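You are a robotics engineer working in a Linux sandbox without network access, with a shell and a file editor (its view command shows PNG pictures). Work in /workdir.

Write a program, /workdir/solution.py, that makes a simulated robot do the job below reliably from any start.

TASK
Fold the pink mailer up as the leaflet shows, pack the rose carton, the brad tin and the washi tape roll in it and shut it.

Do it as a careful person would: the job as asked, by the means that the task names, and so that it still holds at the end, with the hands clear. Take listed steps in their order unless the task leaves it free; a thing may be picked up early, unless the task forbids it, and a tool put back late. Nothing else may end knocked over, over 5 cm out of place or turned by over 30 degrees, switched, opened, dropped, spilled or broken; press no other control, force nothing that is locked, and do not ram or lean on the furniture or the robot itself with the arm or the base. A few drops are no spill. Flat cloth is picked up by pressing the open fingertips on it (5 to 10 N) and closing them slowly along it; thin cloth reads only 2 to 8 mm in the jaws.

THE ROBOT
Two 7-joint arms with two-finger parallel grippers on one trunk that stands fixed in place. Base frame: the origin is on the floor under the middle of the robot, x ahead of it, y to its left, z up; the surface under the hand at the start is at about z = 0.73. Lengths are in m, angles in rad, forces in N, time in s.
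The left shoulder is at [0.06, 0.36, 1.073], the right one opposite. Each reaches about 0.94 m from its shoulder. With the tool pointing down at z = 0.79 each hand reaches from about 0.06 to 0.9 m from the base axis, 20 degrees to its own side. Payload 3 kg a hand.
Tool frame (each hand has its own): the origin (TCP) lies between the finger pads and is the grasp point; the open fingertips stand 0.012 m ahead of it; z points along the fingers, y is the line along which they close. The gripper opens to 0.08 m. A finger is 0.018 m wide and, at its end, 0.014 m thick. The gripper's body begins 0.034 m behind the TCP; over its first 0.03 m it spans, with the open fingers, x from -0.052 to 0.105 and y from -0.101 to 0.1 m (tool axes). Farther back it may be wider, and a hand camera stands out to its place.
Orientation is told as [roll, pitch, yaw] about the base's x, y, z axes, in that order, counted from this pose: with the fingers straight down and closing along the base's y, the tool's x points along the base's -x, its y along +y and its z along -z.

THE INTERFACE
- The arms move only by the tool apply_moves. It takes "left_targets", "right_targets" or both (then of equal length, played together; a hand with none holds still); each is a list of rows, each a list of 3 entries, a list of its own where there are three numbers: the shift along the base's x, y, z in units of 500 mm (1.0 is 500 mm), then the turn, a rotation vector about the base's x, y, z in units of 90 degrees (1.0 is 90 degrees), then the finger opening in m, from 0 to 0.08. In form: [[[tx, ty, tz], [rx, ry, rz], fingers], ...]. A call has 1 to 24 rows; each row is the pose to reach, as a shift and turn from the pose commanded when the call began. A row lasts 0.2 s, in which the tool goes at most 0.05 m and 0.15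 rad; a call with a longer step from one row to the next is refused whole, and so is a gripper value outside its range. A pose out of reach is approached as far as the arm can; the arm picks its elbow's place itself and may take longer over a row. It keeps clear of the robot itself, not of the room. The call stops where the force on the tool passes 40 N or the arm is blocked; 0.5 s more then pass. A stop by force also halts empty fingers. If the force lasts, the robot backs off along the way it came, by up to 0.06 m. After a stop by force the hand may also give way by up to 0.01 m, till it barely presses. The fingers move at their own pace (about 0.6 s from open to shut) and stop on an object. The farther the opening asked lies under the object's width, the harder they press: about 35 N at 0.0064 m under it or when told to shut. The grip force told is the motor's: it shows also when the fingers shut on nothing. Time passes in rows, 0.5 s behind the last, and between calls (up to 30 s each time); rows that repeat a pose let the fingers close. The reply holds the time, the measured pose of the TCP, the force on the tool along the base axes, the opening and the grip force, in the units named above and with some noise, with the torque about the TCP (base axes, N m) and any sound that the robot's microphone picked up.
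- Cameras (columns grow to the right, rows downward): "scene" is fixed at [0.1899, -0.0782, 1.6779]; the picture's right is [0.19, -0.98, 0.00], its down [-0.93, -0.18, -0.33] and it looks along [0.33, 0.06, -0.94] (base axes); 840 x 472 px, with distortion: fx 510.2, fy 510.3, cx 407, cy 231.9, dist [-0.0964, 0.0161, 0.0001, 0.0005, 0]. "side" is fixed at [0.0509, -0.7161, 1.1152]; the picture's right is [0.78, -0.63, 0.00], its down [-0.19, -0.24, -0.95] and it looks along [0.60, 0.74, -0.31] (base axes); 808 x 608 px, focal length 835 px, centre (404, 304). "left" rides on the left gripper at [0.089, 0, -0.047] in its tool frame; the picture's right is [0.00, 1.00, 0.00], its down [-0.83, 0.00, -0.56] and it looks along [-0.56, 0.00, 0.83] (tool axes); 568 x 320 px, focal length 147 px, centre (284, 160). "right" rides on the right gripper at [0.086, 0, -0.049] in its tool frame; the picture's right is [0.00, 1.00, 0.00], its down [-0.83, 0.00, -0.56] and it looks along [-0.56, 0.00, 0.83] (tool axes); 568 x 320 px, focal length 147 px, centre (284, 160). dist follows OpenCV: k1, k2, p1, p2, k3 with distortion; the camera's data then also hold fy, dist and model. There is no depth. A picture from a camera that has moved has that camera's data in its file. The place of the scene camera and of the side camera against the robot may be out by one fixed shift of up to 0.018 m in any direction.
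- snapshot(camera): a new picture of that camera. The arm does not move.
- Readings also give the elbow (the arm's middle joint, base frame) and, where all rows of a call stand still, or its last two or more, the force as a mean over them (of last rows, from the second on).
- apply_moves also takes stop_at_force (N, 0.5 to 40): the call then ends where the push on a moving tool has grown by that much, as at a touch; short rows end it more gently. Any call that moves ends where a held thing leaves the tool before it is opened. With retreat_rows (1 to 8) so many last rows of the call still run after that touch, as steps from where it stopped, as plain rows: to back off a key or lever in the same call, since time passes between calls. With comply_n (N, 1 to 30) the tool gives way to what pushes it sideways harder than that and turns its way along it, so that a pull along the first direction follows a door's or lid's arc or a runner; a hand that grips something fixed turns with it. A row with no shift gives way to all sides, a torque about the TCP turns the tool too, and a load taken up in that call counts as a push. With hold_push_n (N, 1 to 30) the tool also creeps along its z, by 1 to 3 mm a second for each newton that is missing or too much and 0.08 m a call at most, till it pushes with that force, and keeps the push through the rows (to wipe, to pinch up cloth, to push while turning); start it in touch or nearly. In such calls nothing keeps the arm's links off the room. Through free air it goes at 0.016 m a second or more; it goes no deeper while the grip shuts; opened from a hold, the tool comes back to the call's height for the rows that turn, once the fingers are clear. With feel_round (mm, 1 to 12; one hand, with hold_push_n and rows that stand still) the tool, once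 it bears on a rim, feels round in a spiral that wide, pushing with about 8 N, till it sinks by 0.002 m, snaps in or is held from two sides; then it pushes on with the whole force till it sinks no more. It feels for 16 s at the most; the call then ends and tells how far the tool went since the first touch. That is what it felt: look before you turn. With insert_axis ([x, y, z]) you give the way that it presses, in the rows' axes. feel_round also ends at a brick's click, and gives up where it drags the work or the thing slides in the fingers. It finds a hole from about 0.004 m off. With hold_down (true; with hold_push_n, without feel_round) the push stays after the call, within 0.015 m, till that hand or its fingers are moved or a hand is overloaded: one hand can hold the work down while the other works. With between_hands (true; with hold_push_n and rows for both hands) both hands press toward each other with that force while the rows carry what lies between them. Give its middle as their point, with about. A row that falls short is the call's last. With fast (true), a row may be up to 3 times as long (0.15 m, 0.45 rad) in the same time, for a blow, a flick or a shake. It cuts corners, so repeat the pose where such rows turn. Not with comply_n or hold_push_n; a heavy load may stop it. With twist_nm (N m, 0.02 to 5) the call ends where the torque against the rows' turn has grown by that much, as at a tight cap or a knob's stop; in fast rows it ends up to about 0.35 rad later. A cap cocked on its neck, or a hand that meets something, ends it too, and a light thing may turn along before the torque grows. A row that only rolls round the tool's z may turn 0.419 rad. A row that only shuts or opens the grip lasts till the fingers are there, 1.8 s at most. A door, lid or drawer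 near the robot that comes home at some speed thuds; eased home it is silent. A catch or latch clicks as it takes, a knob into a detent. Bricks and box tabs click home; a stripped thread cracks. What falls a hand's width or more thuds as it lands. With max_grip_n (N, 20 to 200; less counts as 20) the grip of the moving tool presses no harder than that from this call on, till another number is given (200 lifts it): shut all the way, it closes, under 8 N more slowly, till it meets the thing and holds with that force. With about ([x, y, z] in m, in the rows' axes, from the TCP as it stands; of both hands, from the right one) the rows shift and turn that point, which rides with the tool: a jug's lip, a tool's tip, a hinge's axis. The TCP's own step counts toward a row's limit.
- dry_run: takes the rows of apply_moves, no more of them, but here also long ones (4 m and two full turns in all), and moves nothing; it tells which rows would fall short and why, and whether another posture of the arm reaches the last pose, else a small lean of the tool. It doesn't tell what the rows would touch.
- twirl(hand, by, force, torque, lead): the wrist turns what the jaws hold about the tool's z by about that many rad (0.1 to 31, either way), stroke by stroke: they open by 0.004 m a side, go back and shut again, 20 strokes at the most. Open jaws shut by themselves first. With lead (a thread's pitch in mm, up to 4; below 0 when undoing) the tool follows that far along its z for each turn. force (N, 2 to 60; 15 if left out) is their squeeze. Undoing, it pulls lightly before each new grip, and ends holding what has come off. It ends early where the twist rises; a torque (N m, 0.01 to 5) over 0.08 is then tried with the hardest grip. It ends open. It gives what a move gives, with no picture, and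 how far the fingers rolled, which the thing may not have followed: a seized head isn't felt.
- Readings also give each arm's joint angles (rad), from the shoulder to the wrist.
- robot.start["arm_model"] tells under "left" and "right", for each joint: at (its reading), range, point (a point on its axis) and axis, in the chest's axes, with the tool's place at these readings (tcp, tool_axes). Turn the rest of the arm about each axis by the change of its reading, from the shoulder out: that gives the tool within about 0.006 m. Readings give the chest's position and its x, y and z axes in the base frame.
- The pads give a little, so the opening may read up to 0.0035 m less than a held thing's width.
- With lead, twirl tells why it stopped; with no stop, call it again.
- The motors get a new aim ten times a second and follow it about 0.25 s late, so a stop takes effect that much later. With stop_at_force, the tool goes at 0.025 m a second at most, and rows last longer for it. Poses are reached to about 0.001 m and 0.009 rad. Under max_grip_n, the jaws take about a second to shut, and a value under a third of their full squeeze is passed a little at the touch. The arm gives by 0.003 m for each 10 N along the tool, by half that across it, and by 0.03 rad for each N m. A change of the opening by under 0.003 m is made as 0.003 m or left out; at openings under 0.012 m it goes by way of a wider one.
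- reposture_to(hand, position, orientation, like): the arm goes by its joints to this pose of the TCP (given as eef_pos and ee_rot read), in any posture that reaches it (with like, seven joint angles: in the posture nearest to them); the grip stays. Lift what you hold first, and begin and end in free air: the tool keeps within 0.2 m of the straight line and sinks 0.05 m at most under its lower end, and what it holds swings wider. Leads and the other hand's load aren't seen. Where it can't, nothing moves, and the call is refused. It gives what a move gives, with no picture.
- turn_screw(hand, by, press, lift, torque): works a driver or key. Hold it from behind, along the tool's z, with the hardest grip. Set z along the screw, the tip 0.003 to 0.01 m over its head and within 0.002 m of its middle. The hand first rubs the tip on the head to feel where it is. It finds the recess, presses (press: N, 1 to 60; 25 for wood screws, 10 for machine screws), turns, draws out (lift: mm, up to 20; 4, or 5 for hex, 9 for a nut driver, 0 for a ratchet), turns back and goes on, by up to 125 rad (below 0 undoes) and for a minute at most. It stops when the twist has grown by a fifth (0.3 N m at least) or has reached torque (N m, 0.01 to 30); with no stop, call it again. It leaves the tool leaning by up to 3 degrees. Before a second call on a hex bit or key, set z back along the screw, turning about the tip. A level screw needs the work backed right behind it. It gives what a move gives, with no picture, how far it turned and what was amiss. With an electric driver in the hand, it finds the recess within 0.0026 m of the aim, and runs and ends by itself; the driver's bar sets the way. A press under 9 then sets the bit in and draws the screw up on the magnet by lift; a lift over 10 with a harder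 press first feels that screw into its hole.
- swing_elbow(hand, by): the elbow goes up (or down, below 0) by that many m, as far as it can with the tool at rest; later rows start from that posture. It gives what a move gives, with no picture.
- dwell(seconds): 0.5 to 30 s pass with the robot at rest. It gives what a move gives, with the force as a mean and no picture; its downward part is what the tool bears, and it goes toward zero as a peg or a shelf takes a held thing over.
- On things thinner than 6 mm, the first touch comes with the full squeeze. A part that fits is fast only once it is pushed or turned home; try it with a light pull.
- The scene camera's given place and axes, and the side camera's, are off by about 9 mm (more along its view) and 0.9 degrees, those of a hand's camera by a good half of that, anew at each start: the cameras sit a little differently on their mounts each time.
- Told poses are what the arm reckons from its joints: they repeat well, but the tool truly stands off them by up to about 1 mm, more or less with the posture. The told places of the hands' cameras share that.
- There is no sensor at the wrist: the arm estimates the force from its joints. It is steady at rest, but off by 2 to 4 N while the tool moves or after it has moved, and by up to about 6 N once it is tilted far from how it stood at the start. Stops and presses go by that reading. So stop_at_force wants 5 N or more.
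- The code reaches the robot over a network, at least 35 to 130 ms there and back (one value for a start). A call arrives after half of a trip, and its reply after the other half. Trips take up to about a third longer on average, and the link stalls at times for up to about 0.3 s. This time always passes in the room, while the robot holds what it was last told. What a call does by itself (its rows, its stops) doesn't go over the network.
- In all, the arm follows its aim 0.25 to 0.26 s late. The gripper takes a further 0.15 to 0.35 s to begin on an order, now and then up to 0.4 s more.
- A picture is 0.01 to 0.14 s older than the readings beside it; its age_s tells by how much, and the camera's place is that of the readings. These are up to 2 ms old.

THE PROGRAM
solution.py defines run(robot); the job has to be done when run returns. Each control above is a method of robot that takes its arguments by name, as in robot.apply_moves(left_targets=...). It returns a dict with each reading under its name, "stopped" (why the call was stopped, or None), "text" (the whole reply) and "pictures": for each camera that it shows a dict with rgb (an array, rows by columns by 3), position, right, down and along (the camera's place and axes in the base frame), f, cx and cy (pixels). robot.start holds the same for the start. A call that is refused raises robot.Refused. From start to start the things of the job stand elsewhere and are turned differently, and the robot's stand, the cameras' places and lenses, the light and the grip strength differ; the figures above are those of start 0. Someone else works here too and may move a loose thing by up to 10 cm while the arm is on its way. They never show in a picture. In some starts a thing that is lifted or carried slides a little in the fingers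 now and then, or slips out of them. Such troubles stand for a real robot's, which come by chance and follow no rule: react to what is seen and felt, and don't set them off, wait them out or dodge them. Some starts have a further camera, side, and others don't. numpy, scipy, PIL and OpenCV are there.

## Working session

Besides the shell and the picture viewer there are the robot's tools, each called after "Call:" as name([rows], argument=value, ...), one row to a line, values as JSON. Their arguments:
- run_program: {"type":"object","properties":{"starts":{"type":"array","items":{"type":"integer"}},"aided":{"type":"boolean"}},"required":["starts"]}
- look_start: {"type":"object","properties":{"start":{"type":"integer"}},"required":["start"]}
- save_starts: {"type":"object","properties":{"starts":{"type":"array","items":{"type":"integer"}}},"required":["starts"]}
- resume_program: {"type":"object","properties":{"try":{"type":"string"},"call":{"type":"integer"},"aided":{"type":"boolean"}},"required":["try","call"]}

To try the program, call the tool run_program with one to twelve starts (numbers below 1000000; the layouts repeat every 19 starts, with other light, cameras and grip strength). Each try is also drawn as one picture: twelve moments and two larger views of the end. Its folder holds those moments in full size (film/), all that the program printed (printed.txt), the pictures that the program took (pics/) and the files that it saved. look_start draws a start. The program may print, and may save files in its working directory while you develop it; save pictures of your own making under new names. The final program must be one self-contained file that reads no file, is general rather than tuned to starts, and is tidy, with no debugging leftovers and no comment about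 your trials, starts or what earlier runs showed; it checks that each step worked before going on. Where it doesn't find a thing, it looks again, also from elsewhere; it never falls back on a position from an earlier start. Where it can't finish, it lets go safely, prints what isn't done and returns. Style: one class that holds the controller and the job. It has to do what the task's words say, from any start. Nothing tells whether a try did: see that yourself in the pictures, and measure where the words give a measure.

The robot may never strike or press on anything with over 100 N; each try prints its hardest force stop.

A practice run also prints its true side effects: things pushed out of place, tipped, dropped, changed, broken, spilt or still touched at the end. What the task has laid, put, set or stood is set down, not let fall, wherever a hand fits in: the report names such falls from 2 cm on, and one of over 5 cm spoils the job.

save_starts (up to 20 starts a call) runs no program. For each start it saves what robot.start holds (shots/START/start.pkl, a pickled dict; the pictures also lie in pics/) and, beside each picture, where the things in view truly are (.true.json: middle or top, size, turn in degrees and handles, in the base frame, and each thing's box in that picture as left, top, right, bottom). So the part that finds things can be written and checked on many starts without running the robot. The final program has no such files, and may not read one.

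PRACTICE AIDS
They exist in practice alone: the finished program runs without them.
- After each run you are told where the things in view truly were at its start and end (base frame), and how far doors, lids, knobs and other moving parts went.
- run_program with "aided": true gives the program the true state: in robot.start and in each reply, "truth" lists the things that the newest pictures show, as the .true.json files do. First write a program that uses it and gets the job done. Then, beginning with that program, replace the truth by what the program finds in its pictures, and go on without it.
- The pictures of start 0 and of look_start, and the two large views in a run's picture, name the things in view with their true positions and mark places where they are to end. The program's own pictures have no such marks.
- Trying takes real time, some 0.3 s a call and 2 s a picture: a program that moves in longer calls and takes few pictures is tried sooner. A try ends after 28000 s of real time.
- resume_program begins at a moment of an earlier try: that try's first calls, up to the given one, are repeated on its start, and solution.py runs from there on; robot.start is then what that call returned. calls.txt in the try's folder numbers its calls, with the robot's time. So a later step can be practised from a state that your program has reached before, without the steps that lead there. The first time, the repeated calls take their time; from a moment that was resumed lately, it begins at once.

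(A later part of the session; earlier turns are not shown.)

```bash
cd /workdir; cat src/3_vision.py
```

```text
    # ------------------------------------------------------------------ pictures

    def picture(self, camera):
        """A new picture, with its camera's place, colour maps, and a mask of what the hands leave in view."""
        shot = self.robot.snapshot(camera=camera)['pictures'][camera]
        view = {
            'camera': camera, 'rgb': cv2.GaussianBlur(shot['rgb'].astype(np.float32), (0, 0), .7),
            'place': (vec(*shot['position']) - vec(0, 0, TABLE_HEIGHT)) * 1000,
            'axes': np.array([shot['right'], shot['down'], shot['along']], float),
            'focal': vec(shot['f'], shot.get('fy', shot['f'])), 'middle': vec(shot['cx'], shot['cy']) - .5,
            'lens': shot.get('dist'), 'hands': {hand: self.measured(hand) for hand in HANDS},
        }
        view['open'] = self.hand_mask(view)
        rgb = self.balanced(view)
        red, green, blue = np.log(rgb + 8).transpose(2, 0, 1)
        warm, cool = red - green, blue - green
        pink = np.clip((np.minimum(warm, .75 * warm + 2.5 * cool) + .02) / .16, 0, 1) * (cool < .1 + .5 * warm)
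        return {**view, 'rgb': rgb, 'warm': warm, 'cool': cool, 'pink': pink, 'rosy': rgb @ np.float32([1, -2.5, 1.5])}

    def balanced(self, view):
        """A picture without its camera's colour cast, which is learnt from the table in that camera's first one."""
        camera, rgb = view['camera'], view['rgb']
        if camera not in self.gains:
            table, seen, _ = self.from_above(view, 'rgb', (615, -100), (370, 800), 10)
            colour = np.log(table[seen] + 8)
            self.gains[camera] = np.exp(TABLE_TINT - np.median(colour - colour[:, 1:2], 0)).astype(np.float32)
        return np.where(rgb.min(2, keepdims=True) > 240, rgb, (rgb + 8) * self.gains[camera] - 8)

    def camera_pose(self, view, mounts=None):
        correction = (mounts or self.mounts)[view['camera']]
        axes = Rotation.from_rotvec(correction[3:], degrees=True).as_matrix() @ view['axes']
        return view['place'] + correction[:3] @ view['axes'], axes

    def project(self, view, points, mounts=None):
        """The pixels of world points, and their depths."""
        place, axes = self.camera_pose(view, mounts)
        local = (points - place) @ axes.T
        flat = local[..., :2] / np.maximum(local[..., 2:], 1)
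        if view['lens'] is not None:
            k1, k2, _, _, k3 = view['lens']
            square = np.minimum((flat ** 2).sum(-1, keepdims=True), 1.5)
            flat = flat * (1 + k1 * square + k2 * square ** 2 + k3 * square ** 3)
        return view['middle'] + view['focal'] * flat, local[..., 2]

    @staticmethod
    def sample(image, pixels):
        pixels = np.clip(pixels, -1e4, 1e4).astype(np.float32)
        return cv2.remap(image, pixels[..., 0], pixels[..., 1], cv2.INTER_LINEAR)

    def hand_mask(self, view):
        mask = np.ones(view['rgb'].shape[:2], np.float32)
        for hand, (place, axes, opening) in view['hands'].items():
            blocks = [((-34, -105, -100), (34, 105, -31))]
            for sign in (-1, 1):
                blocks += [((-12, sign * (opening / 2 - 3), -12), (12, sign * (opening / 2 + 20), 15)),
                           ((-14, sign * (opening / 2 - 3), -34), (14, sign * (opening / 2 + 30), -8))]
            if hand != view['camera']:
                blocks += [((-58, -55, -330), (55, 55, -56)), ((30, -22, -92), (115, 22, -36))]
            for low, high in blocks:
                points = np.stack(np.meshgrid(*np.linspace(low, high, 5).T), -1).reshape(-1, 3)
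                pixels, depth = self.project(view, points @ axes.T + place)
                if (depth > 15).sum() > 2:
                    cv2.fillConvexPoly(mask, cv2.convexHull(pixels[depth > 15].astype(np.int32)), 0)
        return mask

    def from_above(self, view, key, middle, size, cell, height=0.):
        """One of a picture's maps on a level plane (rows along y, columns along x), and where it is seen."""
        xs, ys = (middle[i] + cell * np.arange(-int(size[i] / 2 / cell), int(size[i] / 2 / cell) + 1) for i in (0, 1))
        grid = np.dstack([*np.meshgrid(xs, ys), np.full((len(ys), len(xs)), height)])
        pixels, depth = self.project(view, grid)
        return self.sample(view[key], pixels), (self.sample(view['open'], pixels) > .99) & (depth > 20), grid

    def vantage(self, hand, middle, apart=125, height=200, turn=0):
        """A pose from which a hand's camera looks in at a place from that hand's side."""
        sign = 1 if hand == 'left' else -1
        heading = rz(sign * (90 + turn))
        place = vec(middle[0], middle[1] + sign * apart, height) + heading @ vec(50, 0, 0)
        return place, heading @ ry(13) @ rz(180) @ DOWN, 80

    # ------------------------------------------------------------------ the mailer's model in pictures

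    @staticmethod
    def sample_pattern():
        """A map of the flat blank by panel number, and points along the panels' rims with their outward normals."""
        pattern, rim = np.zeros((600, 600), np.uint8), []
        for number, (_, _, _, outline) in enumerate(PANELS.values()):
            corners = np.array(outline, float)
            cv2.fillPoly(pattern, [np.round(corners + 300).astype(np.int32)], number + 1)
            way = np.sign(cv2.contourArea(corners.astype(np.float32), True))
            for start, end in zip(corners, np.roll(corners, -1, 0)):
                length = np.linalg.norm(end - start)
                normal, count = way * vec(end[1] - start[1], start[0] - end[0]) / length, int(length / 5) + 1
                rim += [(number, *(start + (end - start) * (i + .5) / count), *normal) for i in range(count)]
        rim = np.array(rim)
        numbers = rim[:, 0].astype(int)
        beyond = np.round(rim[:, 1:3] + 1.4 * rim[:, 3:5] + 300).astype(int)
        names = list(PANELS)
        joined = [other > 0 and (PANELS[names[own]][0] == names[other - 1] or PANELS[names[other - 1]][0] == names[own])
                  for own, other in zip(numbers, pattern[beyond[:, 1], beyond[:, 0]])]
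        return pattern, {'panel': numbers, 'point': np.c_[rim[:, 1:3], np.full(len(rim), CARD / 2)],
                         'normal': np.c_[rim[:, 3:5], np.zeros(len(rim))], 'crease': np.array(joined)}

    @staticmethod
    def placed_panels(box, folds):
        frames, heading = panel_frames(folds).values(), rz(box[2])
        return (np.array([heading @ axes for axes, _ in frames]),
                np.array([heading @ shift for _, shift in frames]) + vec(box[0], box[1], 0))

    def silhouette(self, view, panels, shrink=1):
        numbers = self.rim['panel']
        points = np.einsum('nij,nj->ni', panels[0][numbers], self.rim['point']) + panels[1][numbers]
        pixels, depth = self.project(view, points)
        pixels = (np.clip((pixels + .5) / shrink - .5, -2000, 2000) * 8).astype(np.int32)
        mask = np.zeros([size // shrink for size in view['pink'].shape], np.uint8)
        for number in range(len(PANELS)):
            outline = pixels[(numbers == number) & (depth > 10)]
            if len(outline) > 2:
                cv2.fillPoly(mask, [outline], 1, shift=3)
        return mask

    def search_shape(self, views, loose, stray):
        """Bring the model's silhouette over the pink of the pictures, by trying shifts and fold angles."""
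        votes = [cv2.resize((2 * view['pink'] - 1) * view['open'], None, fx=.5, fy=.5, interpolation=cv2.INTER_AREA)
                 for view in views]
        expected = dict(self.folds)

        def score(box, folds):
            panels = self.placed_panels(box, folds)
            cover = sum(vote[self.silhouette(view, panels, 2) > 0].sum() for view, vote in zip(views, votes))
            return cover - sum(.6 * abs(folds[name] - expected[name]) for name in loose)

        if stray > 32:
            shifts = [vec(x, y, turn) for x in range(-120, 121, 24) for y in range(-120, 121, 24)
                      for turn in range(-45, 46, 15)]
            self.box = self.box + max(shifts, key=lambda shift: score(self.box + shift, self.folds))
        best = score(self.box, self.folds)
        for size in [size for size in (32, 16, 8, 4, 2) if size <= stray] or [0]:
            for _ in range(8 if size else 0):
                trials = [self.box + sign * size * step for step in np.diag([1, 1, .4]) for sign in (-1, 1)]
                scores = [score(box, self.folds) for box in trials]
                if max(scores) <= best:
                    break
                best, self.box = max(scores), trials[int(np.argmax(scores))]
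            if size == 8 and 'back' in loose and 'lid' in loose:
                shapes = [{**self.folds, 'back': a, 'lid': b} for a in range(0, 91, 9) for b in range(-54, 91, 9)]
                self.folds = max([self.folds] + shapes, key=lambda folds: score(self.box, folds))
                best = score(self.box, self.folds)
            for name in loose if size <= 8 else ():
                angles = self.folds[name] + vec(-7, -3, 3, 7)
                if size in (8, 0) or size == stray:
                    angles = np.r_[angles, np.arange(-60 if name == 'lid' else 0, 116, 8)]
                for angle in angles:
                    trial = score(self.box, {**self.folds, name: angle})
                    if trial > best:
                        best, self.folds[name] = trial, angle

    def visible_rim(self, view, panels):
        """The rim points at which a picture should change from pink to something else."""
        numbers, eye = self.rim['panel'], self.camera_pose(view)[0]
        eyes = np.einsum('nji,nj->ni', panels[0], eye - panels[1])
        sight = eyes[numbers] - self.rim['point']
        sight /= np.linalg.norm(sight, axis=1, keepdims=True)
        facing = np.sign(sight[:, 2:]) * vec(0, 0, 1)
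        toward = (sight * self.rim['normal']).sum(1, keepdims=True)
        round_fold = self.rim['normal'] * np.abs(sight[:, 2:]) - facing * toward
        round_fold /= np.linalg.norm(round_fold, axis=1, keepdims=True) + 1e-9
        local = self.rim['point'] + CARD / 2 * np.where(self.rim['crease'][:, None], round_fold, facing)

        def placed(points):
            return np.einsum('nij,nj->ni', panels[0][numbers], points) + panels[1][numbers]

        points = placed(local)
        pixels, depth = self.project(view, points)
        tangent = self.project(view, placed(local + np.cross(vec(0, 0, 1), self.rim['normal'])))[0] - pixels
        outward = self.project(view, placed(local + self.rim['normal']))[0] - pixels
        normal = tangent[:, ::-1] * (1, -1) / (np.linalg.norm(tangent, axis=1, keepdims=True) + 1e-9)
        normal *= np.sign((normal * outward).sum(1, keepdims=True))
        seen = (depth > 25) & (np.abs(sight[:, 2]) > .12)
        for offset in (-4, 4):
            seen &= self.sample(view['open'], (pixels + offset * normal)[None])[0] > .99
        for number, (axes, shift, own_eye) in enumerate(zip(*panels, eyes)):
            ray = (points - shift) @ axes - own_eye
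            share = (CARD / 2 - own_eye[2]) / np.where(np.abs(ray[:, 2]) < 1e-6, 1e-6, ray[:, 2])
            cells = np.clip(own_eye[:2] + share[:, None] * ray[:, :2] + 300.5, 0, 599).astype(int)
            seen &= ~((numbers != number) & (share > 0) & ((1 - share) * depth > 2.5)
                      & (self.pattern[cells[:, 1], cells[:, 0]] == number + 1))
        mask = self.silhouette(view, panels)
        outline = self.sample(mask, (pixels + 3 * normal)[None])[0] == 0
        cut_face = ~self.rim['crease'] & (toward[:, 0] * CARD * view['focal'][0] > 1.2 * depth)
        keep = np.flatnonzero(seen & (outline | cut_face))
        return {'index': keep, 'local': local[keep], 'pixel': pixels[keep], 'normal': normal[keep],
                'weight': np.where(outline[keep], 1, .4)}

    def match_rim(self, view, panels, reach):
        """The visible rim points, each with the nearby place where the pink of the picture ends."""
        rim = self.visible_rim(view, panels)
        if not len(rim['index']):
            return None
        steps = np.arange(-reach - 2, reach + 2.1, .5)
        lines = rim['pixel'][:, None] + steps[:, None] * rim['normal'][:, None]
        along = rim['normal'][:, None, ::-1] * (1, -1)
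        pink, rosy = (np.mean([self.sample(view[key], lines + i * along) for i in (-1, 0, 1)], 0)
                      for key in ('pink', 'rosy'))
        drop = pink[:, :-8] - np.minimum(pink[:, 8:], pink[:, 6:-2])
        slope = rosy[:, 2:-6] - rosy[:, 6:-2]
        merit = np.clip(drop - .3, 0, .5) * np.clip(slope, 0, None) * np.exp(-.5 * (steps[4:-4] / reach) ** 2)
        best, each = np.clip(merit.argmax(1), 1, merit.shape[1] - 2), np.arange(len(merit))
        before, peak, after = (slope[each, best + i] for i in (-1, 0, 1))
        fine = np.clip((after - before) / np.maximum(2 * (2 * peak - before - after), 1e-3), -1.5, 1.5)
        rim['found'] = rim['pixel'] + (steps[4:-4][best] + .5 * fine - GLOW)[:, None] * rim['normal']
        rim['matched'] = merit[each, best] > .5
        return rim

    def fit_model(self, views, slack, cameras=(), reaches=(8, 5, 3, 2, 2)):
        """Fit the mailer's place, the folds named in slack and these cameras' mounts to the edges in pictures.

        Tells what share of the model's outline the hands' cameras found."""
        names = list(slack)

        def unpack(values):
            mounts = dict(zip(cameras, values[3 + len(names):].reshape(-1, 6)))
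            return values[:3], {**self.folds, **dict(zip(names, values[3:]))}, {**self.mounts, **mounts}

        def misses(values):
            box, folds, mounts = unpack(values)
            axes, shifts = self.placed_panels(box, folds)
            parts = []
            for view, rim in matches:
                numbers = self.rim['panel'][rim['index']]
                points = np.einsum('nij,nj->ni', axes[numbers], rim['local']) + shifts[numbers]
                parts.append(((self.project(view, points, mounts)[0] - rim['found']) * rim['normal']).sum(1))
            return np.concatenate(parts)

        values = np.concatenate([self.box, [self.folds[name] for name in names], *(self.mounts[c] for c in cameras)])
        prior = np.r_[values[:3 + len(names)], np.zeros(6 * len(cameras))]
        spread = np.r_[5, 5, 3, list(slack.values()), [6, 6, 6, .7, .7, .7] * len(cameras)]
        for reach in reaches:
            panels = self.placed_panels(self.box, self.folds)
            matches = [(view, rim) for view in views for rim in [self.match_rim(view, panels, reach)] if rim]
            if not matches:
                return 0.
            weight, matched = (np.concatenate([rim[key] for _, rim in matches]) for key in ('weight', 'matched'))
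            near = np.concatenate([np.full(len(rim['index']), view['camera'] in HANDS) for view, rim in matches])
            miss = misses(values)
            jacobian = np.array([(misses(values + .05 * unit) - miss) / .05 for unit in np.eye(len(values))]).T
            change = np.zeros(len(values))
            for cut in reach * vec(1.5, 1, .8, .7):
                trust = np.where(near, .5, 1) * weight * matched
                trust *= np.clip(1 - ((miss + jacobian @ change) / cut) ** 2, 0, 1) ** 2
                change = -np.linalg.solve((jacobian.T * trust) @ jacobian + np.diag(spread ** -2.),
                                          (jacobian.T * trust) @ miss + (values - prior) / spread ** 2)
            values = values + change
            self.box, self.folds, self.mounts = unpack(values)
        return (weight * near) @ (matched & (np.abs(miss + jacobian @ change) < 1.2)) / max(weight @ near, 1)

    def look(self, *loose, stray=8):
        """Measure the mailer with all cameras. The folds named may be far from what is expected."""
        views = [self.picture(camera) for camera in CAMERAS]
        box, folds, fits = self.box, self.folds, []
        for reach in (stray, 32, 120):
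            self.box, self.folds = box.copy(), dict(folds)
            self.search_shape(views[:2], loose, reach)
            fits.append((self.fit_model(views, self.slack(loose)) - .05 * len(fits), self.box, self.folds))
            if fits[-1][0] > .68:
                break
        match, self.box, self.folds = max(fits, key=lambda fit: fit[0])
        if match < .5:
            self.box, self.folds = box, folds
            raise RuntimeError('the mailer is not seen as expected')

    def slack(self, loose):
        """How far each fold may be off: little while it is still flat or is locked in the box."""
        return {name: 10 if name in loose else 1 if self.fixed(name) or abs(angle) < 3 else 4
                for name, angle in self.folds.items()}

    def fixed(self, name):
        """Whether a latched side holds this fold square."""
        return any(name in ('front', 'back') or name.startswith(SIDES[side]) and 'wing' not in name
                   for side in self.locked)

    def note_latch(self, side):
        self.locked.add(side)
        self.folds.update({name: 90 for name in self.folds if self.fixed(name)}, front=89, back=88)

    # ------------------------------------------------------------------ finding the blank and the free table

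    def footprint(self, yaw, cell):
        half = int(290 / cell)
        mask = np.zeros((2 * half + 1, 2 * half + 1), np.float32)
        for _, _, _, outline in PANELS.values():
            corners = np.array(outline) @ rz(yaw)[:2, :2].T / cell + half
            cv2.fillPoly(mask, [np.round(corners).astype(np.int32)], 1)
        return mask

    def match_blank(self, views):
        """The place of the flat blank in these pictures, or None."""
        layers = [self.from_above(view, 'pink', (550, -50), (900, 1400), 8, CARD) for view in views]
        pink, grid = np.max([layer * seen for layer, seen, _ in layers], 0), layers[0][2]
        best, box = .55, None
        for yaw in range(-270, 90, 5):
            shape = self.footprint(yaw, 8)
            kernel = (2 * shape - cv2.dilate(shape, np.ones((7, 7)))) / shape.sum()
            _, score, _, (column, row) = cv2.minMaxLoc(cv2.filter2D(pink, -1, kernel, borderType=cv2.BORDER_CONSTANT))
            if score > best:
                best, box = score, vec(*grid[row, column, :2], yaw)
        return box

    def find_blank(self):
        """Find the flat blank, and learn from pictures of it how the hands' cameras truly sit."""
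        self.move({hand: [(vec(480, -300 * side, 300), DOWN, 80)] for side, hand in SIDES.items()})
        for middle in ((470, -130), (430, -250), (500, 0), (470, -130)):
            for hand in HANDS:
                self.swing_to(hand, self.vantage(hand, middle, 170, 300), 40)
            views = [self.picture(camera) for camera in CAMERAS]
            self.box = self.match_blank(views)
            if self.box is None:
                continue
            middle = self.world((vec(0, 45, 0), DOWN, 0))[0]
            middle[0] = np.clip(middle[0], 450, 540)
            for turn in (65, 0, -65):
                self.move({hand: [self.vantage(hand, middle, 130, 220, turn)] for hand in HANDS})
                views += [self.picture(hand) for hand in HANDS]
            self.mounts = {camera: np.zeros(6) for camera in CAMERAS}
            self.search_shape(views[3:], (), 16)
            if self.fit_model(views, {}, CAMERAS, (12, 8, 8, 5, 3, 2, 2)) > .75:
                self.map_table(views)
                return
        raise RuntimeError('the flat mailer was not found')

    def map_table(self, views):
        """Mark what is not bare table, by the vote of several pictures, and find the board with the things on it."""
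        against, total, green = 0, 0, 0
        for view in views:
            warm, seen, grid = self.from_above(view, 'warm', (550, -100), (800, 1500), 5)
            cool, light = (self.from_above(view, key, (550, -100), (800, 1500), 5)[0] for key in ('cool', 'rgb'))
            local = np.clip((grid - vec(*self.box[:2], 0)) @ rz(self.box[2]) + 300, 0, 599).astype(int)
            blank, around = (cv2.dilate(self.pattern, np.ones((size, size)))[local[..., 1], local[..., 0]] > 0
                             for size in (25, 70))
            table, light = around & ~blank & seen, light.sum(2)
            if table.sum() < 100:
                continue
            warm, cool = warm - np.median(warm[table]), cool - np.median(cool[table])
            other = (np.hypot(warm, cool) > .16) | (light < .35 * np.median(light[table]))
            against, total, green = against + (other & seen & ~blank), total + seen, green + (seen & (warm < -.2))
        self.obstacles = cv2.medianBlur((against > .55 * total).astype(np.uint8), 3), grid
        count, _, stats, middles = cv2.connectedComponentsWithStats((green > .5 * total).astype(np.uint8))
        if count > 1:
            self.board = grid[0, 0, :2] + 5 * middles[1 + stats[1:, cv2.CC_STAT_AREA].argmax()]

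    def free_spot(self, wish, near, far, left, right, nearest=440):
        """The place closest to the wish that has so much bare table before, behind, left and right of it."""
        blocked, grid = self.obstacles
        kernel = np.ones(((left + right) // 5 + 1, (near + far) // 5 + 1), np.float32)
        crowding = cv2.filter2D(blocked.astype(np.float32), -1, kernel, anchor=(near // 5, right // 5))
        offset = grid[..., :2] - wish
        cost = 4 * crowding + np.hypot(2 * offset[..., 0], offset[..., 1])
        cost[(np.abs(grid[..., 1] - self.box[1]) > 300) | (grid[..., 0] < nearest)] = np.inf
        return grid[np.unravel_index(cost.argmin(), cost.shape)][:2]
```

```bash
cd /workdir; cat src/4_things.py src/7_run.py
```

```text
    # ------------------------------------------------------------------ finding the three things

    def thing_scores(self, view, middle, size, height):
        """For each thing and heading, a map of how well its top fits the picture on a level plane."""
        rgb, seen, grid = self.from_above(view, 'rgb', middle, (size, size), CELL, height)
        colour = np.log(rgb + 8)
        warm, cool = colour[..., 0] - colour[..., 1], colour[..., 2] - colour[..., 1]
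        slopes = [cv2.Sobel(cv2.GaussianBlur(colour, (0, 0), .7), -1, *order) / 8 for order in ((1, 0), (0, 1))]
        inside = cv2.erode(seen.astype(np.uint8), np.ones((5, 5)))
        x, y = np.meshgrid(*[CELL * np.arange(-25, 26)] * 2)
        radius, bearing = np.hypot(x, y), np.degrees(np.arctan2(y, x))

        def edges(heading):
            across, along = (np.linalg.norm(slopes[0] * cos(angle) + slopes[1] * sin(angle), axis=2)
                             for angle in (heading, heading + 90))
            return inside * across / (across + along + .05)

        def mean_under(image, shape):
            return cv2.filter2D(image.astype(np.float32), -1, (shape / shape.sum()).astype(np.float32),
                                borderType=cv2.BORDER_CONSTANT)

        def all_of(parts):
            return np.exp(np.mean(np.log(np.clip(parts, .02, None)), 0))

        def line(distance):
            return np.exp(-.5 * distance ** 2)

        ring = all_of([mean_under(edges(heading), line(radius - 22) * (np.abs(wrap(bearing - heading)) < 15))
                       for heading in range(0, 360, 30)])
        purple = seen & (warm + cool > .2) & (np.minimum(warm, cool) > .02)
        pale = seen & (warm + cool < .2) & (np.abs(warm) < .17) & (cool > -.3)
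        scores = {'washi tape roll': [(0, ring * mean_under(purple, line(radius - 19.5)))], 'rose carton': [],
                  'brad tin': [(0, ring * mean_under(pale, np.abs(radius - 18) < 1.5))]}
        for yaw in range(0, 180, 5):
            along, across = x * cos(yaw) + y * sin(yaw), y * cos(yaw) - x * sin(yaw)
            pairs = (edges(yaw), along, 27, across, 10), (edges(yaw + 90), across, 20, along, 13)
            outline = [mean_under(image, line(out - way * reach) * (np.abs(beside - part * length) < .9 * length))
                       for image, out, reach, beside, length in pairs for way in (-1, 1) for part in (-1, 1)]
            border = (np.abs(along) < 24) & (np.abs(across) < 17) & ((np.abs(along) > 20) | (np.abs(across) > 13))
            scores['rose carton'].append((yaw, all_of(outline) * mean_under(pale, border)))
        return scores, grid

    def spot_things(self, middle, size):
        """Note the place, heading and footing of each thing that the left hand's camera shows around a place."""
        view, top = self.picture('left'), 20.5
        scores, grid = self.thing_scores(view, middle, size, CARD + top)
        green = self.from_above(view, 'warm', middle, (size, size), CELL, BOARD)[0] < -.12
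        eye, free = self.camera_pose(view)[0], np.ones(green.shape)
        for name, least in (('washi tape roll', .5), ('rose carton', .5), ('brad tin', .42)):
            yaw, score = max(scores[name], key=lambda pair: (pair[1] * free).max())
            score = score * free
            if score.max() > least:
                distance = np.linalg.norm(grid - grid[np.unravel_index(score.argmax(), score.shape)], axis=2)
                peak = np.clip(score - .85 * score.max(), 0, None) * (distance < 4)
                place = np.tensordot(peak, grid, 2) / peak.sum()
                floor = CARD if self.inside(place) else BOARD * (green[np.abs(distance - 34) < 4].mean() > .3)
                place = eye + (place - eye) * (eye[2] - floor - top) / (eye[2] - place[2])
                self.things[name] = vec(*place[:2], yaw, floor)
                free = free * (distance > 34)
    # ------------------------------------------------------------------ the job

    def let_go(self):
        """Take the load off both hands, open them and draw them away from the mailer."""
        if self.pressing:
            self.relax(self.pressing)
        self.holder, self.pressing, self.laden = None, None, False
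        for hand in sorted(HANDS, key=lambda hand: hand == self.anchor):
            pose = drawn_back(self.measured(hand), 3)[:2] + (min(self.measured(hand)[2] + 36, 80),)
            with suppress(RuntimeError):
                self.move({hand: jaws(pose, self.aim[hand][2])}, leeway=100)
                self.move({hand: [pose] * 4 + [drawn_back(pose, 50)]}, step=10, leeway=100, max_grip_n=200)

    def recover(self):
        """Let go, and measure the mailer afresh, from other places if need be."""
        self.let_go()
        self.things = {}
        creased = {name for name, angle in self.folds.items() if abs(angle) > 3} | {'front', 'back', 'lid'}
        for turn in (0, 50, -50):
            with suppress(RuntimeError):
                self.stand_back(*HANDS)
                if turn:
                    self.move({hand: [self.vantage(hand, (480, self.box[1]), 150, 270, turn)] for hand in HANDS})
                self.look(*(name for name in self.folds if name in creased and not self.fixed(name)), stray=32)
                for side, name in SIDES.items():
                    if self.folds[f'{name} outer'] > 78:
                        self.note_latch(side)
                self.stand_back(*HANDS)
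                return
        raise RuntimeError('the mailer is no longer found')

    def steps(self):
        """The job in its order: whether each step is seen to be done, its purpose, and the call that does it."""
        def bent(least, *names):
            return all(self.folds[name] > least for name in names)

        ears = {side: (f'{name} front ear', f'{name} back ear') for side, name in SIDES.items()}
        side_up = {side: bent(30, f'{name} outer') for side, name in SIDES.items()}
        walls_up = any(bent(30, ear) for ear in ears[-1] + ears[1])
        yield bent(25, 'front') or self.lies_at(self.blank_spot(), 15, 10, 7), 'turn the blank', self.turn_blank
        yield walls_up or bent(60, 'front'), 'raise the front wall', self.raise_front
        yield walls_up or bent(60, 'back'), 'raise the back wall', self.raise_back
        for side in (1, -1):
            done = side_up[side] or side in self.swept and bent(55, *ears[side])
            yield done, f'fold the {SIDES[side]} ears in', self.fold_ears, side
        for side in (-1, 1):
            yield side_up[side], f'raise the {SIDES[side]} wall', self.raise_side, side
        for side in (1, -1):
            yield side in self.locked, f'roll the {SIDES[side]} wall in', self.roll_side_in, side
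        spot, closing = self.packing_spot(), any(bent(20, name) for name in ('lid', 'left wing', 'right wing'))
        yield closing or not self.holder and self.lies_at(spot, 35, 50, 12), 'set the box out', self.put_back, spot, -1
        for name in THINGS:
            yield name in self.packed, f'pack the {name}', self.pack, name
        yield bent(20, 'lid') or bent(80, 'left wing', 'right wing'), 'fold the flaps', self.fold_flaps
        yield self.lid_home and bent(76, 'lid'), 'shut the lid', self.shut_lid

    def next_step(self):
        return next((step for done, *step in self.steps() if not done), None)

    def work(self):
        """Do the first step that is not done, till none is left."""
        tries = Counter()
        for what, step, *arguments in iter(self.next_step, None):
            tries[what] += 1
            if tries[what] > ATTEMPTS:
                raise RuntimeError(f'could not {what}')
            try:
                step(*arguments)
            except RuntimeError as trouble:
                print(f'While trying to {what}: {trouble}')
                self.recover()

    def run(self):
        try:
            self.find_blank()
            self.work()
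        except RuntimeError as trouble:
            print(f'Not done: {trouble}')
            self.let_go()
        else:
            print('The mailer is folded, packed and shut.')


def run(robot):
    MailerPacker(robot).run()
```

```bash
cd /workdir; cat src/5_fold.py
```

```text
    # ------------------------------------------------------------------ moves that several steps share

    def stand_back(self, *hands):
        """Take free hands up and out to where their cameras see the whole mailer."""
        low = {hand: self.aim[hand] for hand in hands if self.aim[hand][0][2] < 160}
        if low:
            self.move({hand: [shifted(pose, x=max(380 - pose[0][0], 0), z=165 - pose[0][2])]
                       for hand, pose in low.items()}, leeway=100)
        for hand in hands:
            self.swing_to(hand, self.vantage(hand, (max(self.box[0], 400), self.box[1])), 40)

    def pin_down(self, hand, pose, newtons, side=1):
        """Set the fingertips down at a pose and press."""
        self.anchor, unloaded = hand, self.force(hand)[2]
        self.go(hand, settling(pose, newtons / 10), side, step=30)
        if not self.press_down(hand, unloaded + newtons, 10):
            raise RuntimeError('the fingertips found nothing to press on')

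    def feel_table(self, poses):
        """Touch down at world poses beside the blank. Tells for each hand how much higher than reckoned it lands."""
        self.move({hand: settling(pose, 1.2) for hand, pose in poses.items()}, step=30)
        heights = {hand: self.measured(hand)[0][2] - pose[0][2] for hand, pose in poses.items()}
        if max(heights.values()) > 2.4:
            raise RuntimeError('a fingertip came down on something')
        return {hand: max(height, .2) for hand, height in heights.items()}

    def meet_edge(self, hand, pose, way):
        """Creep along the table against the card's edge, expected at a pose, and correct the box's place by it."""
        way = rz(self.box[2]) @ way
        goal = self.world(pose)
        self.move({hand: [shifted(goal, *(-distance * way)) for distance in (7, 5, 4)]}, step=2)
        if not self.creep(hand, .5 * way, 7 - self.force(hand) @ way, 24):
            raise RuntimeError('the finger did not meet the edge of the card')
        self.box[:2] += (self.aim[hand][0] - goal[0])[:2]

    def let_up(self, hand):
        if self.pressing == hand:
            self.pressing = None
            self.relax(hand)
        self.lift(hand, 18, step=4)

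    def pinch(self, hand, pose, side=1):
        """Close the jaws on card in steps, and make sure that it is between them."""
        self.go(hand, jaws(pose, *np.arange(pose[2] - 13, 5, -13), 0, 0, 0), side)
        if not 1.5 < self.measured(hand)[2] < 6:
            raise RuntimeError('the jaws did not close on the card')

    @staticmethod
    def front_grip(angle, opening=0):
        """The grip near the front wall's end that leaves the box's right side free."""
        return on_panel('front', {'front': angle}, (-55, -94.5, CARD / 2)), rx(90 - angle) @ ry(-28) @ DOWN, opening

    def move_holder(self, poses, **options):
        self.move({SIDES[-self.holder]: [self.world(pose, self.holder, self.grip_box) for pose in poses]}, **options)

    def lean_front(self, angle):
        self.move_holder([self.front_grip(a) for a in sweep(self.grip_angle, angle, 4)])
        self.folds['front'] = self.grip_angle = angle

    def hold_front(self, side):
        """Take the front wall with the hand that does not work on this side."""
        hand = SIDES[-side]
        if self.holder == side and self.measured(hand)[2] > 1.5:
            return
        if self.holder:
            self.stand_back(self.release_front())
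        above = drawn_back(self.front_grip(min(self.folds['front'], 77), 40), 70)
        self.swing_to(hand, self.world(shifted(above, z=20), side), 55)
        self.look('front')
        entry, grip = self.front_grip(min(self.folds['front'], 78), 40), self.front_grip(self.folds['front'], 40)
        self.go(hand, [drawn_back(entry, 70), entry, grip], side, step=25)
        self.pinch(hand, grip, side)
        self.holder, self.anchor, self.grip_box, self.grip_angle = side, hand, self.box.copy(), self.folds['front']

    def release_front(self):
        """Let go of the front wall where it will rest, and tell which hand is free now."""
        if not self.locked:
            self.lean_front(80)
        grip = self.front_grip(self.grip_angle, 30)
        self.move_holder([grip] * 3 + [shifted(grip, y=-15, z=55), (vec(-130, -60, 190), DOWN, 30)], step=30)
        hand, self.holder = SIDES[-self.holder], None
        return hand

    def carry(self, spot, yaw=-90):
        """Slide the mailer by its front wall to a spot, the free hand keeping it in view."""
        start, held, grip = self.box.copy(), self.grip_box.copy(), self.front_grip(self.grip_angle)
        hand, worker = SIDES[-self.holder], SIDES[self.holder]
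        way = vec(*(spot - start[:2]), wrap(yaw - start[2]))
        if np.abs(way).max() > 4:
            paths = {hand: [], worker: []}
            for share in sweep(0, 1, 1 / max(np.hypot(*way[:2]) / 25, abs(way[2]) / 5)):
                self.box = start + share * way
                self.grip_box = self.box + rz(share * way[2]) @ (held - start)
                paths[hand].append(self.world(grip, self.holder, self.grip_box))
                paths[worker].append(self.vantage(worker, self.box))
            self.move(paths)
        self.move_holder([shifted(grip, z=-3)], step=2)
        self.look()
        if self.measured(hand)[2] < 1.5:
            raise RuntimeError('the front wall slipped out of the jaws')

    def put_back(self, spot, side):
        """Bring the mailer to a spot and heading, and leave it free there."""
        self.things = {}
        self.hold_front(side)
        self.carry(spot[:2], spot[2])
        self.stand_back(self.release_front())

    def present(self, side, angle, room):
        """Hold the mailer, its front wall at this angle, where a hand has so much room beside this side."""
        self.hold_front(side)
        self.lean_front(angle)
        other = 215 if self.folds[f'{SIDES[-side]} outer'] < 30 else 200
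        left, right = (other, room) if side > 0 else (room, other)
        self.carry(self.free_spot((495, -60), 75, 110, left, right, nearest=490))

    # ------------------------------------------------------------------ folding

    def blank_spot(self):
        return vec(*self.free_spot((485, -60), 95, 230, 190, 375), self.box[2] + wrap(-150 - self.box[2]) - 30)

    def lies_at(self, spot, *within):
        return bool(np.all(np.abs(self.box - spot) < within))

    def turn_blank(self):
        """Set a fingertip of each hand in a corner of the blank and slide it round, till its lid lies to the right."""
        def in_corner(side, gap, height, share=0):
            point = 134 + gap, ends[side] * (63 + gap), table[hands[side]] + height
            return self.world(touching(point, rz(180) @ DOWN, (0, 0, 12), 0), side, self.box + share * (goal - self.box))

        def drive(*stops, **options):
            self.move({hand: [in_corner(side, *stop) for stop in stops] for side, hand in hands.items()}, **options)

        way = self.blank_spot() - self.box
        way /= np.ceil(max(abs(way[2]), 1) / 80)
        goal = self.box + way
        halfway = goal[2] - way[2] / 2
        hands = {side: SIDES[side if sin(halfway) < 0 else -side] for side in SIDES}
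        ends = {side: -np.sign((way @ rz(halfway))[1] + side * 134 * np.radians(way[2])) for side in SIDES}
        table = dict.fromkeys(HANDS, 0)
        self.stand_back(*HANDS)
        drive((9, 75), leeway=60)
        self.look()
        table = self.feel_table({hand: in_corner(side, 9, 0) for side, hand in hands.items()})
        drive((9, 1.3), (4, 1.3), *[(1.5, 1.3, share) for share in [0] + sweep(0, 1, .05)], step=9, turn_step=4)
        drive((5, 5, 1), (7, 30, 1), step=20)
        self.box = goal
        self.stand_back(*HANDS)
        self.look(stray=32)

    def raise_front(self):
        """Lift the front wall's edge by friction, get a finger behind it and bend it well past upright."""
        def by_edge(out, up):
            return touching((45, -51.5 - out, up), rx(-1) @ rz(180) @ DOWN, (0, -29, 12), 30)

        def by_face(out, up, tilt=0):
            return touching((35, -51.5 - out, up), rx(tilt) @ rz(90) @ DOWN, (-9, 0, 12), 30)

        def pushing(angle):
            tilt = interp(angle, (25, 60, 90, 140), (0, 15, 22, 22))
            return by_face(*chain_end([52.5], [angle], tilt, interp(angle, (15, 65, 140), (9, 10, 7))), tilt)

        def hold():
            return touching((-15, 29, CARD), rx(-17) @ rz(-90) @ DOWN, (8, 0, 11.5), 80)

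        self.swing_to('left', self.world(by_edge(90, 130)), 35)
        self.swing_to('right', self.world(shifted(hold(), y=30, z=120)))
        self.look('front')
        self.pin_down('right', hold(), 17)
        if self.folds['front'] < 12:
            self.go('left', [by_edge(70, 120)])
            low = self.feel_table({'left': self.world(by_edge(59, 0))})['left'] + .3
            self.meet_edge('left', by_edge(50.5, low), vec(0, 1, 0))
            arc = [by_edge(*chain_end([50.5], [angle], 0)) for angle in sweep(0, 52, 3)]
            self.go('left', arc + [by_edge(48, 47), by_edge(70, 50)])
        self.go('left', [by_face(75, 50), by_face(62, 20)])
        self.go('left', [by_face(58, 5), pushing(15)], step=4)
        self.go('left', [pushing(angle) for angle in sweep(15, 153, 4) + [153] * 3 + sweep(153, 60, 8)] + [by_face(50, 130)])
        self.let_up('right')
        self.folds.update({'front': 77, 'left front ear': -10, 'right front ear': -10})
        self.stand_back(*HANDS)
        self.look('front')

    def prop_lid(self):
        """Lift the lid's far end by friction, then push it on till the back wall stays a little up."""
        def by_edge(out, up):
            return touching((20, 51.5 + out, up), DOWN, (0, -14, 12), 0)

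        def by_face(out, up, tilt=0):
            return touching((20, 51.5 + out, max(up, 2.5 + 18 * sin(tilt))), rx(-tilt) @ rz(-90) @ DOWN, (-9, 0, 12), 20)

        def propping(angle):
            bend = interp(angle - self.folds['back'], (0, 20, 70), (0, 14, 38))
            shape = angle, self.folds['lid'] + bend, self.folds['tuck'] + bend / 4
            tilt = interp(chain_end(LID_CHAIN, shape)[1], (16, 34, 60), (0, 20, 28))
            return by_face(*chain_end(LID_CHAIN, shape, tilt, 18), tilt)

        def measure(*loose):
            self.swing_to('right', self.vantage('right', self.world((vec(0, 70, 0), DOWN, 0))[0]))
            self.look(*loose)

        def end_is_down():
            return on_panel('tuck', self.folds, (0, 250, 0))[2] < 9

        if end_is_down():
            self.swing_to('right', self.world(by_edge(205, 170)))
            low = self.feel_table({'right': self.world(by_edge(205, 0))})['right'] + .3
            self.meet_edge('right', by_edge(196.6, low), vec(0, -1, 0))
            self.go('right', [by_edge(*chain_end(LID_CHAIN, (a, 1.15 * a, .35 * a), 0, 0, interp(a, (10, 22), (2, 5))))
                              for a in sweep(0, 12, 1) + sweep(12, 22, 2) + sweep(22, 5, 3)])
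            self.go('right', [by_edge(215, 35), by_edge(215, 150)], step=20)
            felt, self.folds['lid'] = self.box.copy(), 12
            measure('lid')
            if end_is_down():
                raise RuntimeError('the end of the lid did not come up')
            if self.lies_at(felt, 5, 5, 3):
                self.box = felt
        first = self.folds['back']
        self.swing_to('right', self.world(shifted(propping(first), y=25, z=120)))
        self.go('right', [shifted(propping(first), y=14, z=20)], step=30)
        self.go('right', [shifted(propping(first), y=12), propping(first)], step=4)
        self.go('right', [propping(angle) for angle in sweep(first, first + 12, 1) + sweep(first + 12, 65, 2)])
        self.go('right', [by_face(40, 182, 28), by_face(110, 190, 28)], step=30)
        self.folds.update(back=31, lid=18)
        measure('back', 'lid')

    def raise_back(self):
        """Prop the lid up, take it by a wing and bend the back wall well past upright."""
        def by_wing(back, lid, opening=0, taut=0):
            axes, shift = panel_frames({'back': back, 'lid': lid})['lid']
            return axes @ vec(-93, 170 + taut, CARD / 2) + shift, axes @ rz(35) @ rx(90) @ rz(180), opening

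        def hauling(angle):
            trailing = interp(angle, (back, max(back + 1, 70), 90, 145), (lid + 3, min(lid, 10), -10, -100))
            return by_wing(angle, trailing, 0, interp(angle, (45, 65, 100, 125), (0, 3.5, 3.5, 0)))

        def wing_is_low():
            return by_wing(self.folds['back'], self.folds['lid'])[0][2] < 65

        hold = touching((25, -27, CARD), rx(17) @ rz(90) @ DOWN, (8, 0, 11.5), 80)
        if not self.lies_at(self.blank_spot(), 35, 35, 20):
            self.put_back(self.blank_spot(), 1)
        self.swing_to('left', self.world(shifted(hold, y=-30, z=130)))
        self.look()
        self.pin_down('left', hold, 17)
        for _ in range(2):
            if wing_is_low():
                self.prop_lid()
        if wing_is_low():
            raise RuntimeError('the lid did not stay up')
        back, lid = self.folds['back'], self.folds['lid']
        self.swing_to('right', self.world(shifted(drawn_back(by_wing(back, lid + 8, 80), 90), z=20)))
        self.go('right', [drawn_back(by_wing(back, lid + 5, 80), 50), by_wing(back, lid + 3, 80)], step=20)
        self.pinch('right', by_wing(back, lid + 3, 80))
        self.go('right', [hauling(a) for a in sweep(back, 145, 3) + [145] * 2]
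                + [by_wing(145, a) for a in sweep(-100, -70, 6)])
        self.let_up('left')
        self.go('left', [shifted(hold, y=-10, z=45), shifted(hold, y=-130, z=110)])
        self.go('right', [by_wing(a, -70) for a in sweep(145, 164, 3) + [164] * 3])
        self.go('right', [by_wing(a, interp(a, (83, 164), (-40, -70))) for a in sweep(164, 83, 5)])
        self.go('right', jaws(by_wing(83, -40), 50, 50, 50) + [drawn_back(by_wing(83, -40, 50), 90)])
        self.folds.update({'back': 79, 'lid': -46, 'left back ear': -14, 'right back ear': -14})
        self.lift('right', 50)
        self.stand_back(*HANDS)
        self.look('back', 'lid')

    def fold_ears(self, side):
        """Sweep this side's two ears in, well past square."""
        def bearing(axes, normal, half, reach):
            facing = np.clip(4 * normal @ axes, -1, 1)
            return 9 * facing[0], half + reach * facing[1], 12

        def at_back(angle, gap=0):
            wall = interp(angle, (-20, 20, 90, 160), (self.folds['back'], 87, 86, 84))
            frame, shift = panel_frames({'back': wall, 'right back ear': angle})['right back ear']
            spot = vec(interp(angle, (0, 60), (116, 114)), interp(angle, (45, 110), (77.5, 70)), -gap)
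            opening = interp(angle, (15, 45, 90), (60, 36, 24))
            axes = (ry(interp(angle, (45, 110), (0, 12))) @ rz(interp(angle, (15, 75, 135), (0, -75, -85)))
                    @ ry(interp(angle, (0, 30, 75, 110, 150), (30, 28, 12, 10, 16))) @ rz(180) @ DOWN)
            return touching(frame @ spot + shift, axes, bearing(axes, frame[:, 2], -opening / 2 - 7, 7), opening)

        def at_front(angle, gap=0):
            frame, shift = panel_frames({'front': 88, 'right front ear': angle})['right front ear']
            axes = ry(interp(angle, (90, 160), (15, 22))) @ rz(100) @ DOWN
            return touching(frame @ vec(113, -77.5, -gap) + shift, axes, bearing(axes, frame[:, 2], 0, 14), 0)

        hand = SIDES[side]
        self.present(side, 88, 290)
        behind = at_back(-20, 12)
        self.swing_to(hand, self.world(shifted(behind, x=50, z=100), side), 40)
        self.go(hand, [shifted(behind, x=50, z=21), behind, at_back(-20)], side, step=15)
        self.go(hand, [at_back(angle) for angle in sweep(-20, 170, 6) + [170] * 3 + sweep(170, 75, 10)], side)
        self.go(hand, [shifted(at_back(75, 6), z=70), shifted(at_front(-20, 6), z=70), at_front(-20, 6)], side, step=25)
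        self.go(hand, [at_front(angle) for angle in sweep(-20, 171, 6) + [171] * 3 + sweep(171, 75, 10)], side)
        self.folds.update({f'{hand} front ear': 86, f'{hand} back ear': 86, 'back': 88 if self.locked else 76})
        self.swept.add(side)
        self.stand_back(hand)
        self.look(f'{hand} front ear', f'{hand} back ear', 'back')

    def raise_side(self, side):
        """Tip the mailer a little, slip a slanting pad under this side and push its outer wall upright."""
        def ramp(x, z):
            return touching((x, -20, z), ry(42) @ rz(90) @ DOWN, (0, -40, 12), 80)

        def pushing(angle):
            out, up = chain_end(SIDE_CHAIN, (angle, interp(angle, (7, 35), (8, 22)), 0), 42, interp(angle, (20, 50), (10, 16)))
            return ramp(83.2 + out, up)

        hand = SIDES[side]
        self.present(side, 88, 285 if side < 0 else 345)
        self.swing_to(hand, self.world(ramp(215, 110), side), 35)
        grip, pivot = self.front_grip(88), vec(-83.2, 0, 0)
        self.move_holder([(pivot + ry(-7) @ (grip[0] - pivot), ry(-7) @ grip[1], 0)], turn_step=1.7)
        self.go(hand, [ramp(212, 40)], side, step=30)
        self.go(hand, [ramp(208, 18), ramp(185, 18)], side, step=8)
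        self.move_holder([grip, shifted(grip, z=-4)], step=3, turn_step=1.7)
        self.go(hand, [pushing(angle) for angle in sweep(7, 91, 4) + [80, 65, 50, 40]], side)
        self.go(hand, [shifted(pushing(40), x=50), shifted(pushing(40), x=105, z=10)], side)
        self.move_holder([grip])
        self.folds[f'{hand} outer'] = 44
        self.swept.discard(side)
        self.stand_back(hand)
        self.look(f'{hand} outer', f'{hand} top')

    def square_walls(self, side):
        """Press the fingertips on the corners of the far ears and draw both walls upright by them."""
        def corner(angle):
            return 51.5 + 51 * cos(angle) - 22 * sin(angle), CARD / 2 + 51 * sin(angle) + 22 * cos(angle)

        def drawing(share, down):
            front, back = (corner(interp(share, (0, .65), (min(self.folds[name], 84), 90))) for name in ('front', 'back'))
            point = interp(share, (0, .25), (-81, -78)), (back[0] - front[0]) / 2, (front[1] + back[1]) / 2 - down
            return touching(point, ry(-20) @ DOWN, (0, 0, 12), min(80, front[0] + back[0] - 7) - max(0, share - .65) * 36)

        hand = self.release_front()
        self.swing_to(hand, self.world(drawing(0, -80), side))
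        self.look('front', 'back', stray=0)
        self.pin_down(hand, drawing(0, 0), 18, side)
        down = self.world(drawing(0, 0), side)[0][2] - self.aim[hand][0][2]
        self.go(hand, [drawing(share, down) for share in sweep(0, 1, .07)], side)
        self.bear_down(hand, self.measured(hand)[2] + 7.5)

    def roll_side_in(self, side):
        """Roll this side's inner wall over the ears, between the two fingers, till its tab sits in the floor."""
        def straddling(x, z, tilt, opening, reach=0):
            return touching((x, -15, z), ry(tilt) @ rz(90) @ DOWN, (0, opening / 2 + reach, 12), opening)

        def lifting(angle, gap=0):
            bend, tilt = interp(angle, (25, 45, 80, 90), (10, 14, 50, 82)), interp(angle, (25, 60), (22, 36))
            out, up = chain_end(SIDE_CHAIN, (angle, .75 * bend, .25 * bend), tilt, 10)
            return straddling(83.2 + out + gap, up, tilt, interp(angle, (25, 60), (20, 52)), 14)

        def tucking(heading):
            clearing = np.degrees(np.arccos(np.clip(
                (54 * cos(270 - heading) + 1.5 * sin(270 - heading) - 51.6) / 6.8, -1, 1)))
            top = min(interp(heading, (180, 228), (66, 98)), clearing)
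            out, up = chain_end((53, 6.8, 39), (90, top, heading - 90 - top))
            tilt = interp(heading, (180, 215, 248), (36, 18, 0))
            return straddling(83.2 + out, up, tilt, (1.5 - out) / cos(tilt))

        def seat():
            """Squeeze the tab up to its slot, then press with the palm. Jaws that kept gripping would bear the push."""
            self.move({hand: jaws(self.aim[hand], 5.5, 5.5, 5.5, 9.5, 9.5, 9.5)})
            for _ in range(20):
                push = self.force(hand)[2] - unloaded
                if push > (14 if self.clicked else 17):
                    break
                self.lift(hand, -2 if push < 8 else -1)

        hand, first = SIDES[side], not self.locked
        again = self.folds[f'{hand} top'] + self.folds[f'{hand} inner'] > 60
        self.present(side, 88, 285 if side < 0 else 345)
        if again:
            if first:
                self.square_walls(side)
            self.swing_to(hand, self.world(shifted(tucking(176), x=60, z=100), side), 35)
            self.go(hand, [shifted(tucking(176), x=x, z=z) for x, z in ((55, 10), (30, 10), (10, 6))], side, step=15)
        else:
            self.swing_to(hand, self.world(shifted(lifting(30, 20), z=60), side), 35)
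            self.go(hand, [lifting(30, 20)] + [lifting(angle) for angle in [30] + sweep(30, 90, 4.5)], side)
        self.go(hand, [tucking(heading) for heading in (176, 178, 180, 180)], side, step=10)
        if first and not again:
            self.folds.update({f'{hand} outer': 91, f'{hand} top': 68, f'{hand} inner': 20,
                               f'{hand} front ear': 95, f'{hand} back ear': 95})
            self.square_walls(side)
        unloaded, self.clicked = self.force(hand)[2], False
        self.folds.update({f'{hand} outer': 50, f'{hand} top': 52, f'{hand} inner': 45})
        self.go(hand, [tucking(heading) for heading in sweep(180, 248, 4) + sweep(248, 270, 2) + [270] * 2], side)
        seat()
        for _ in range(2):
            if not self.clicked:
                self.go(hand, [tucking(270)], side, step=3)
                if first:
                    self.bear_down(self.pressing, self.aim[self.pressing][2] + 3.2)
                seat()
        self.lift(hand, 9, step=3)
        self.move({hand: jaws(self.aim[hand], 22, 30, 30 if self.clicked else 55)})
        self.lift(hand, 60, step=20)
        if first:
            self.let_up(SIDES[-side])
            self.stand_back(SIDES[-side])
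        else:
            self.move_holder([self.front_grip(self.grip_angle)])
        if not self.clicked:
            raise RuntimeError('the tab did not click home')
        self.note_latch(side)
        self.stand_back(hand)
        self.look('lid')
```

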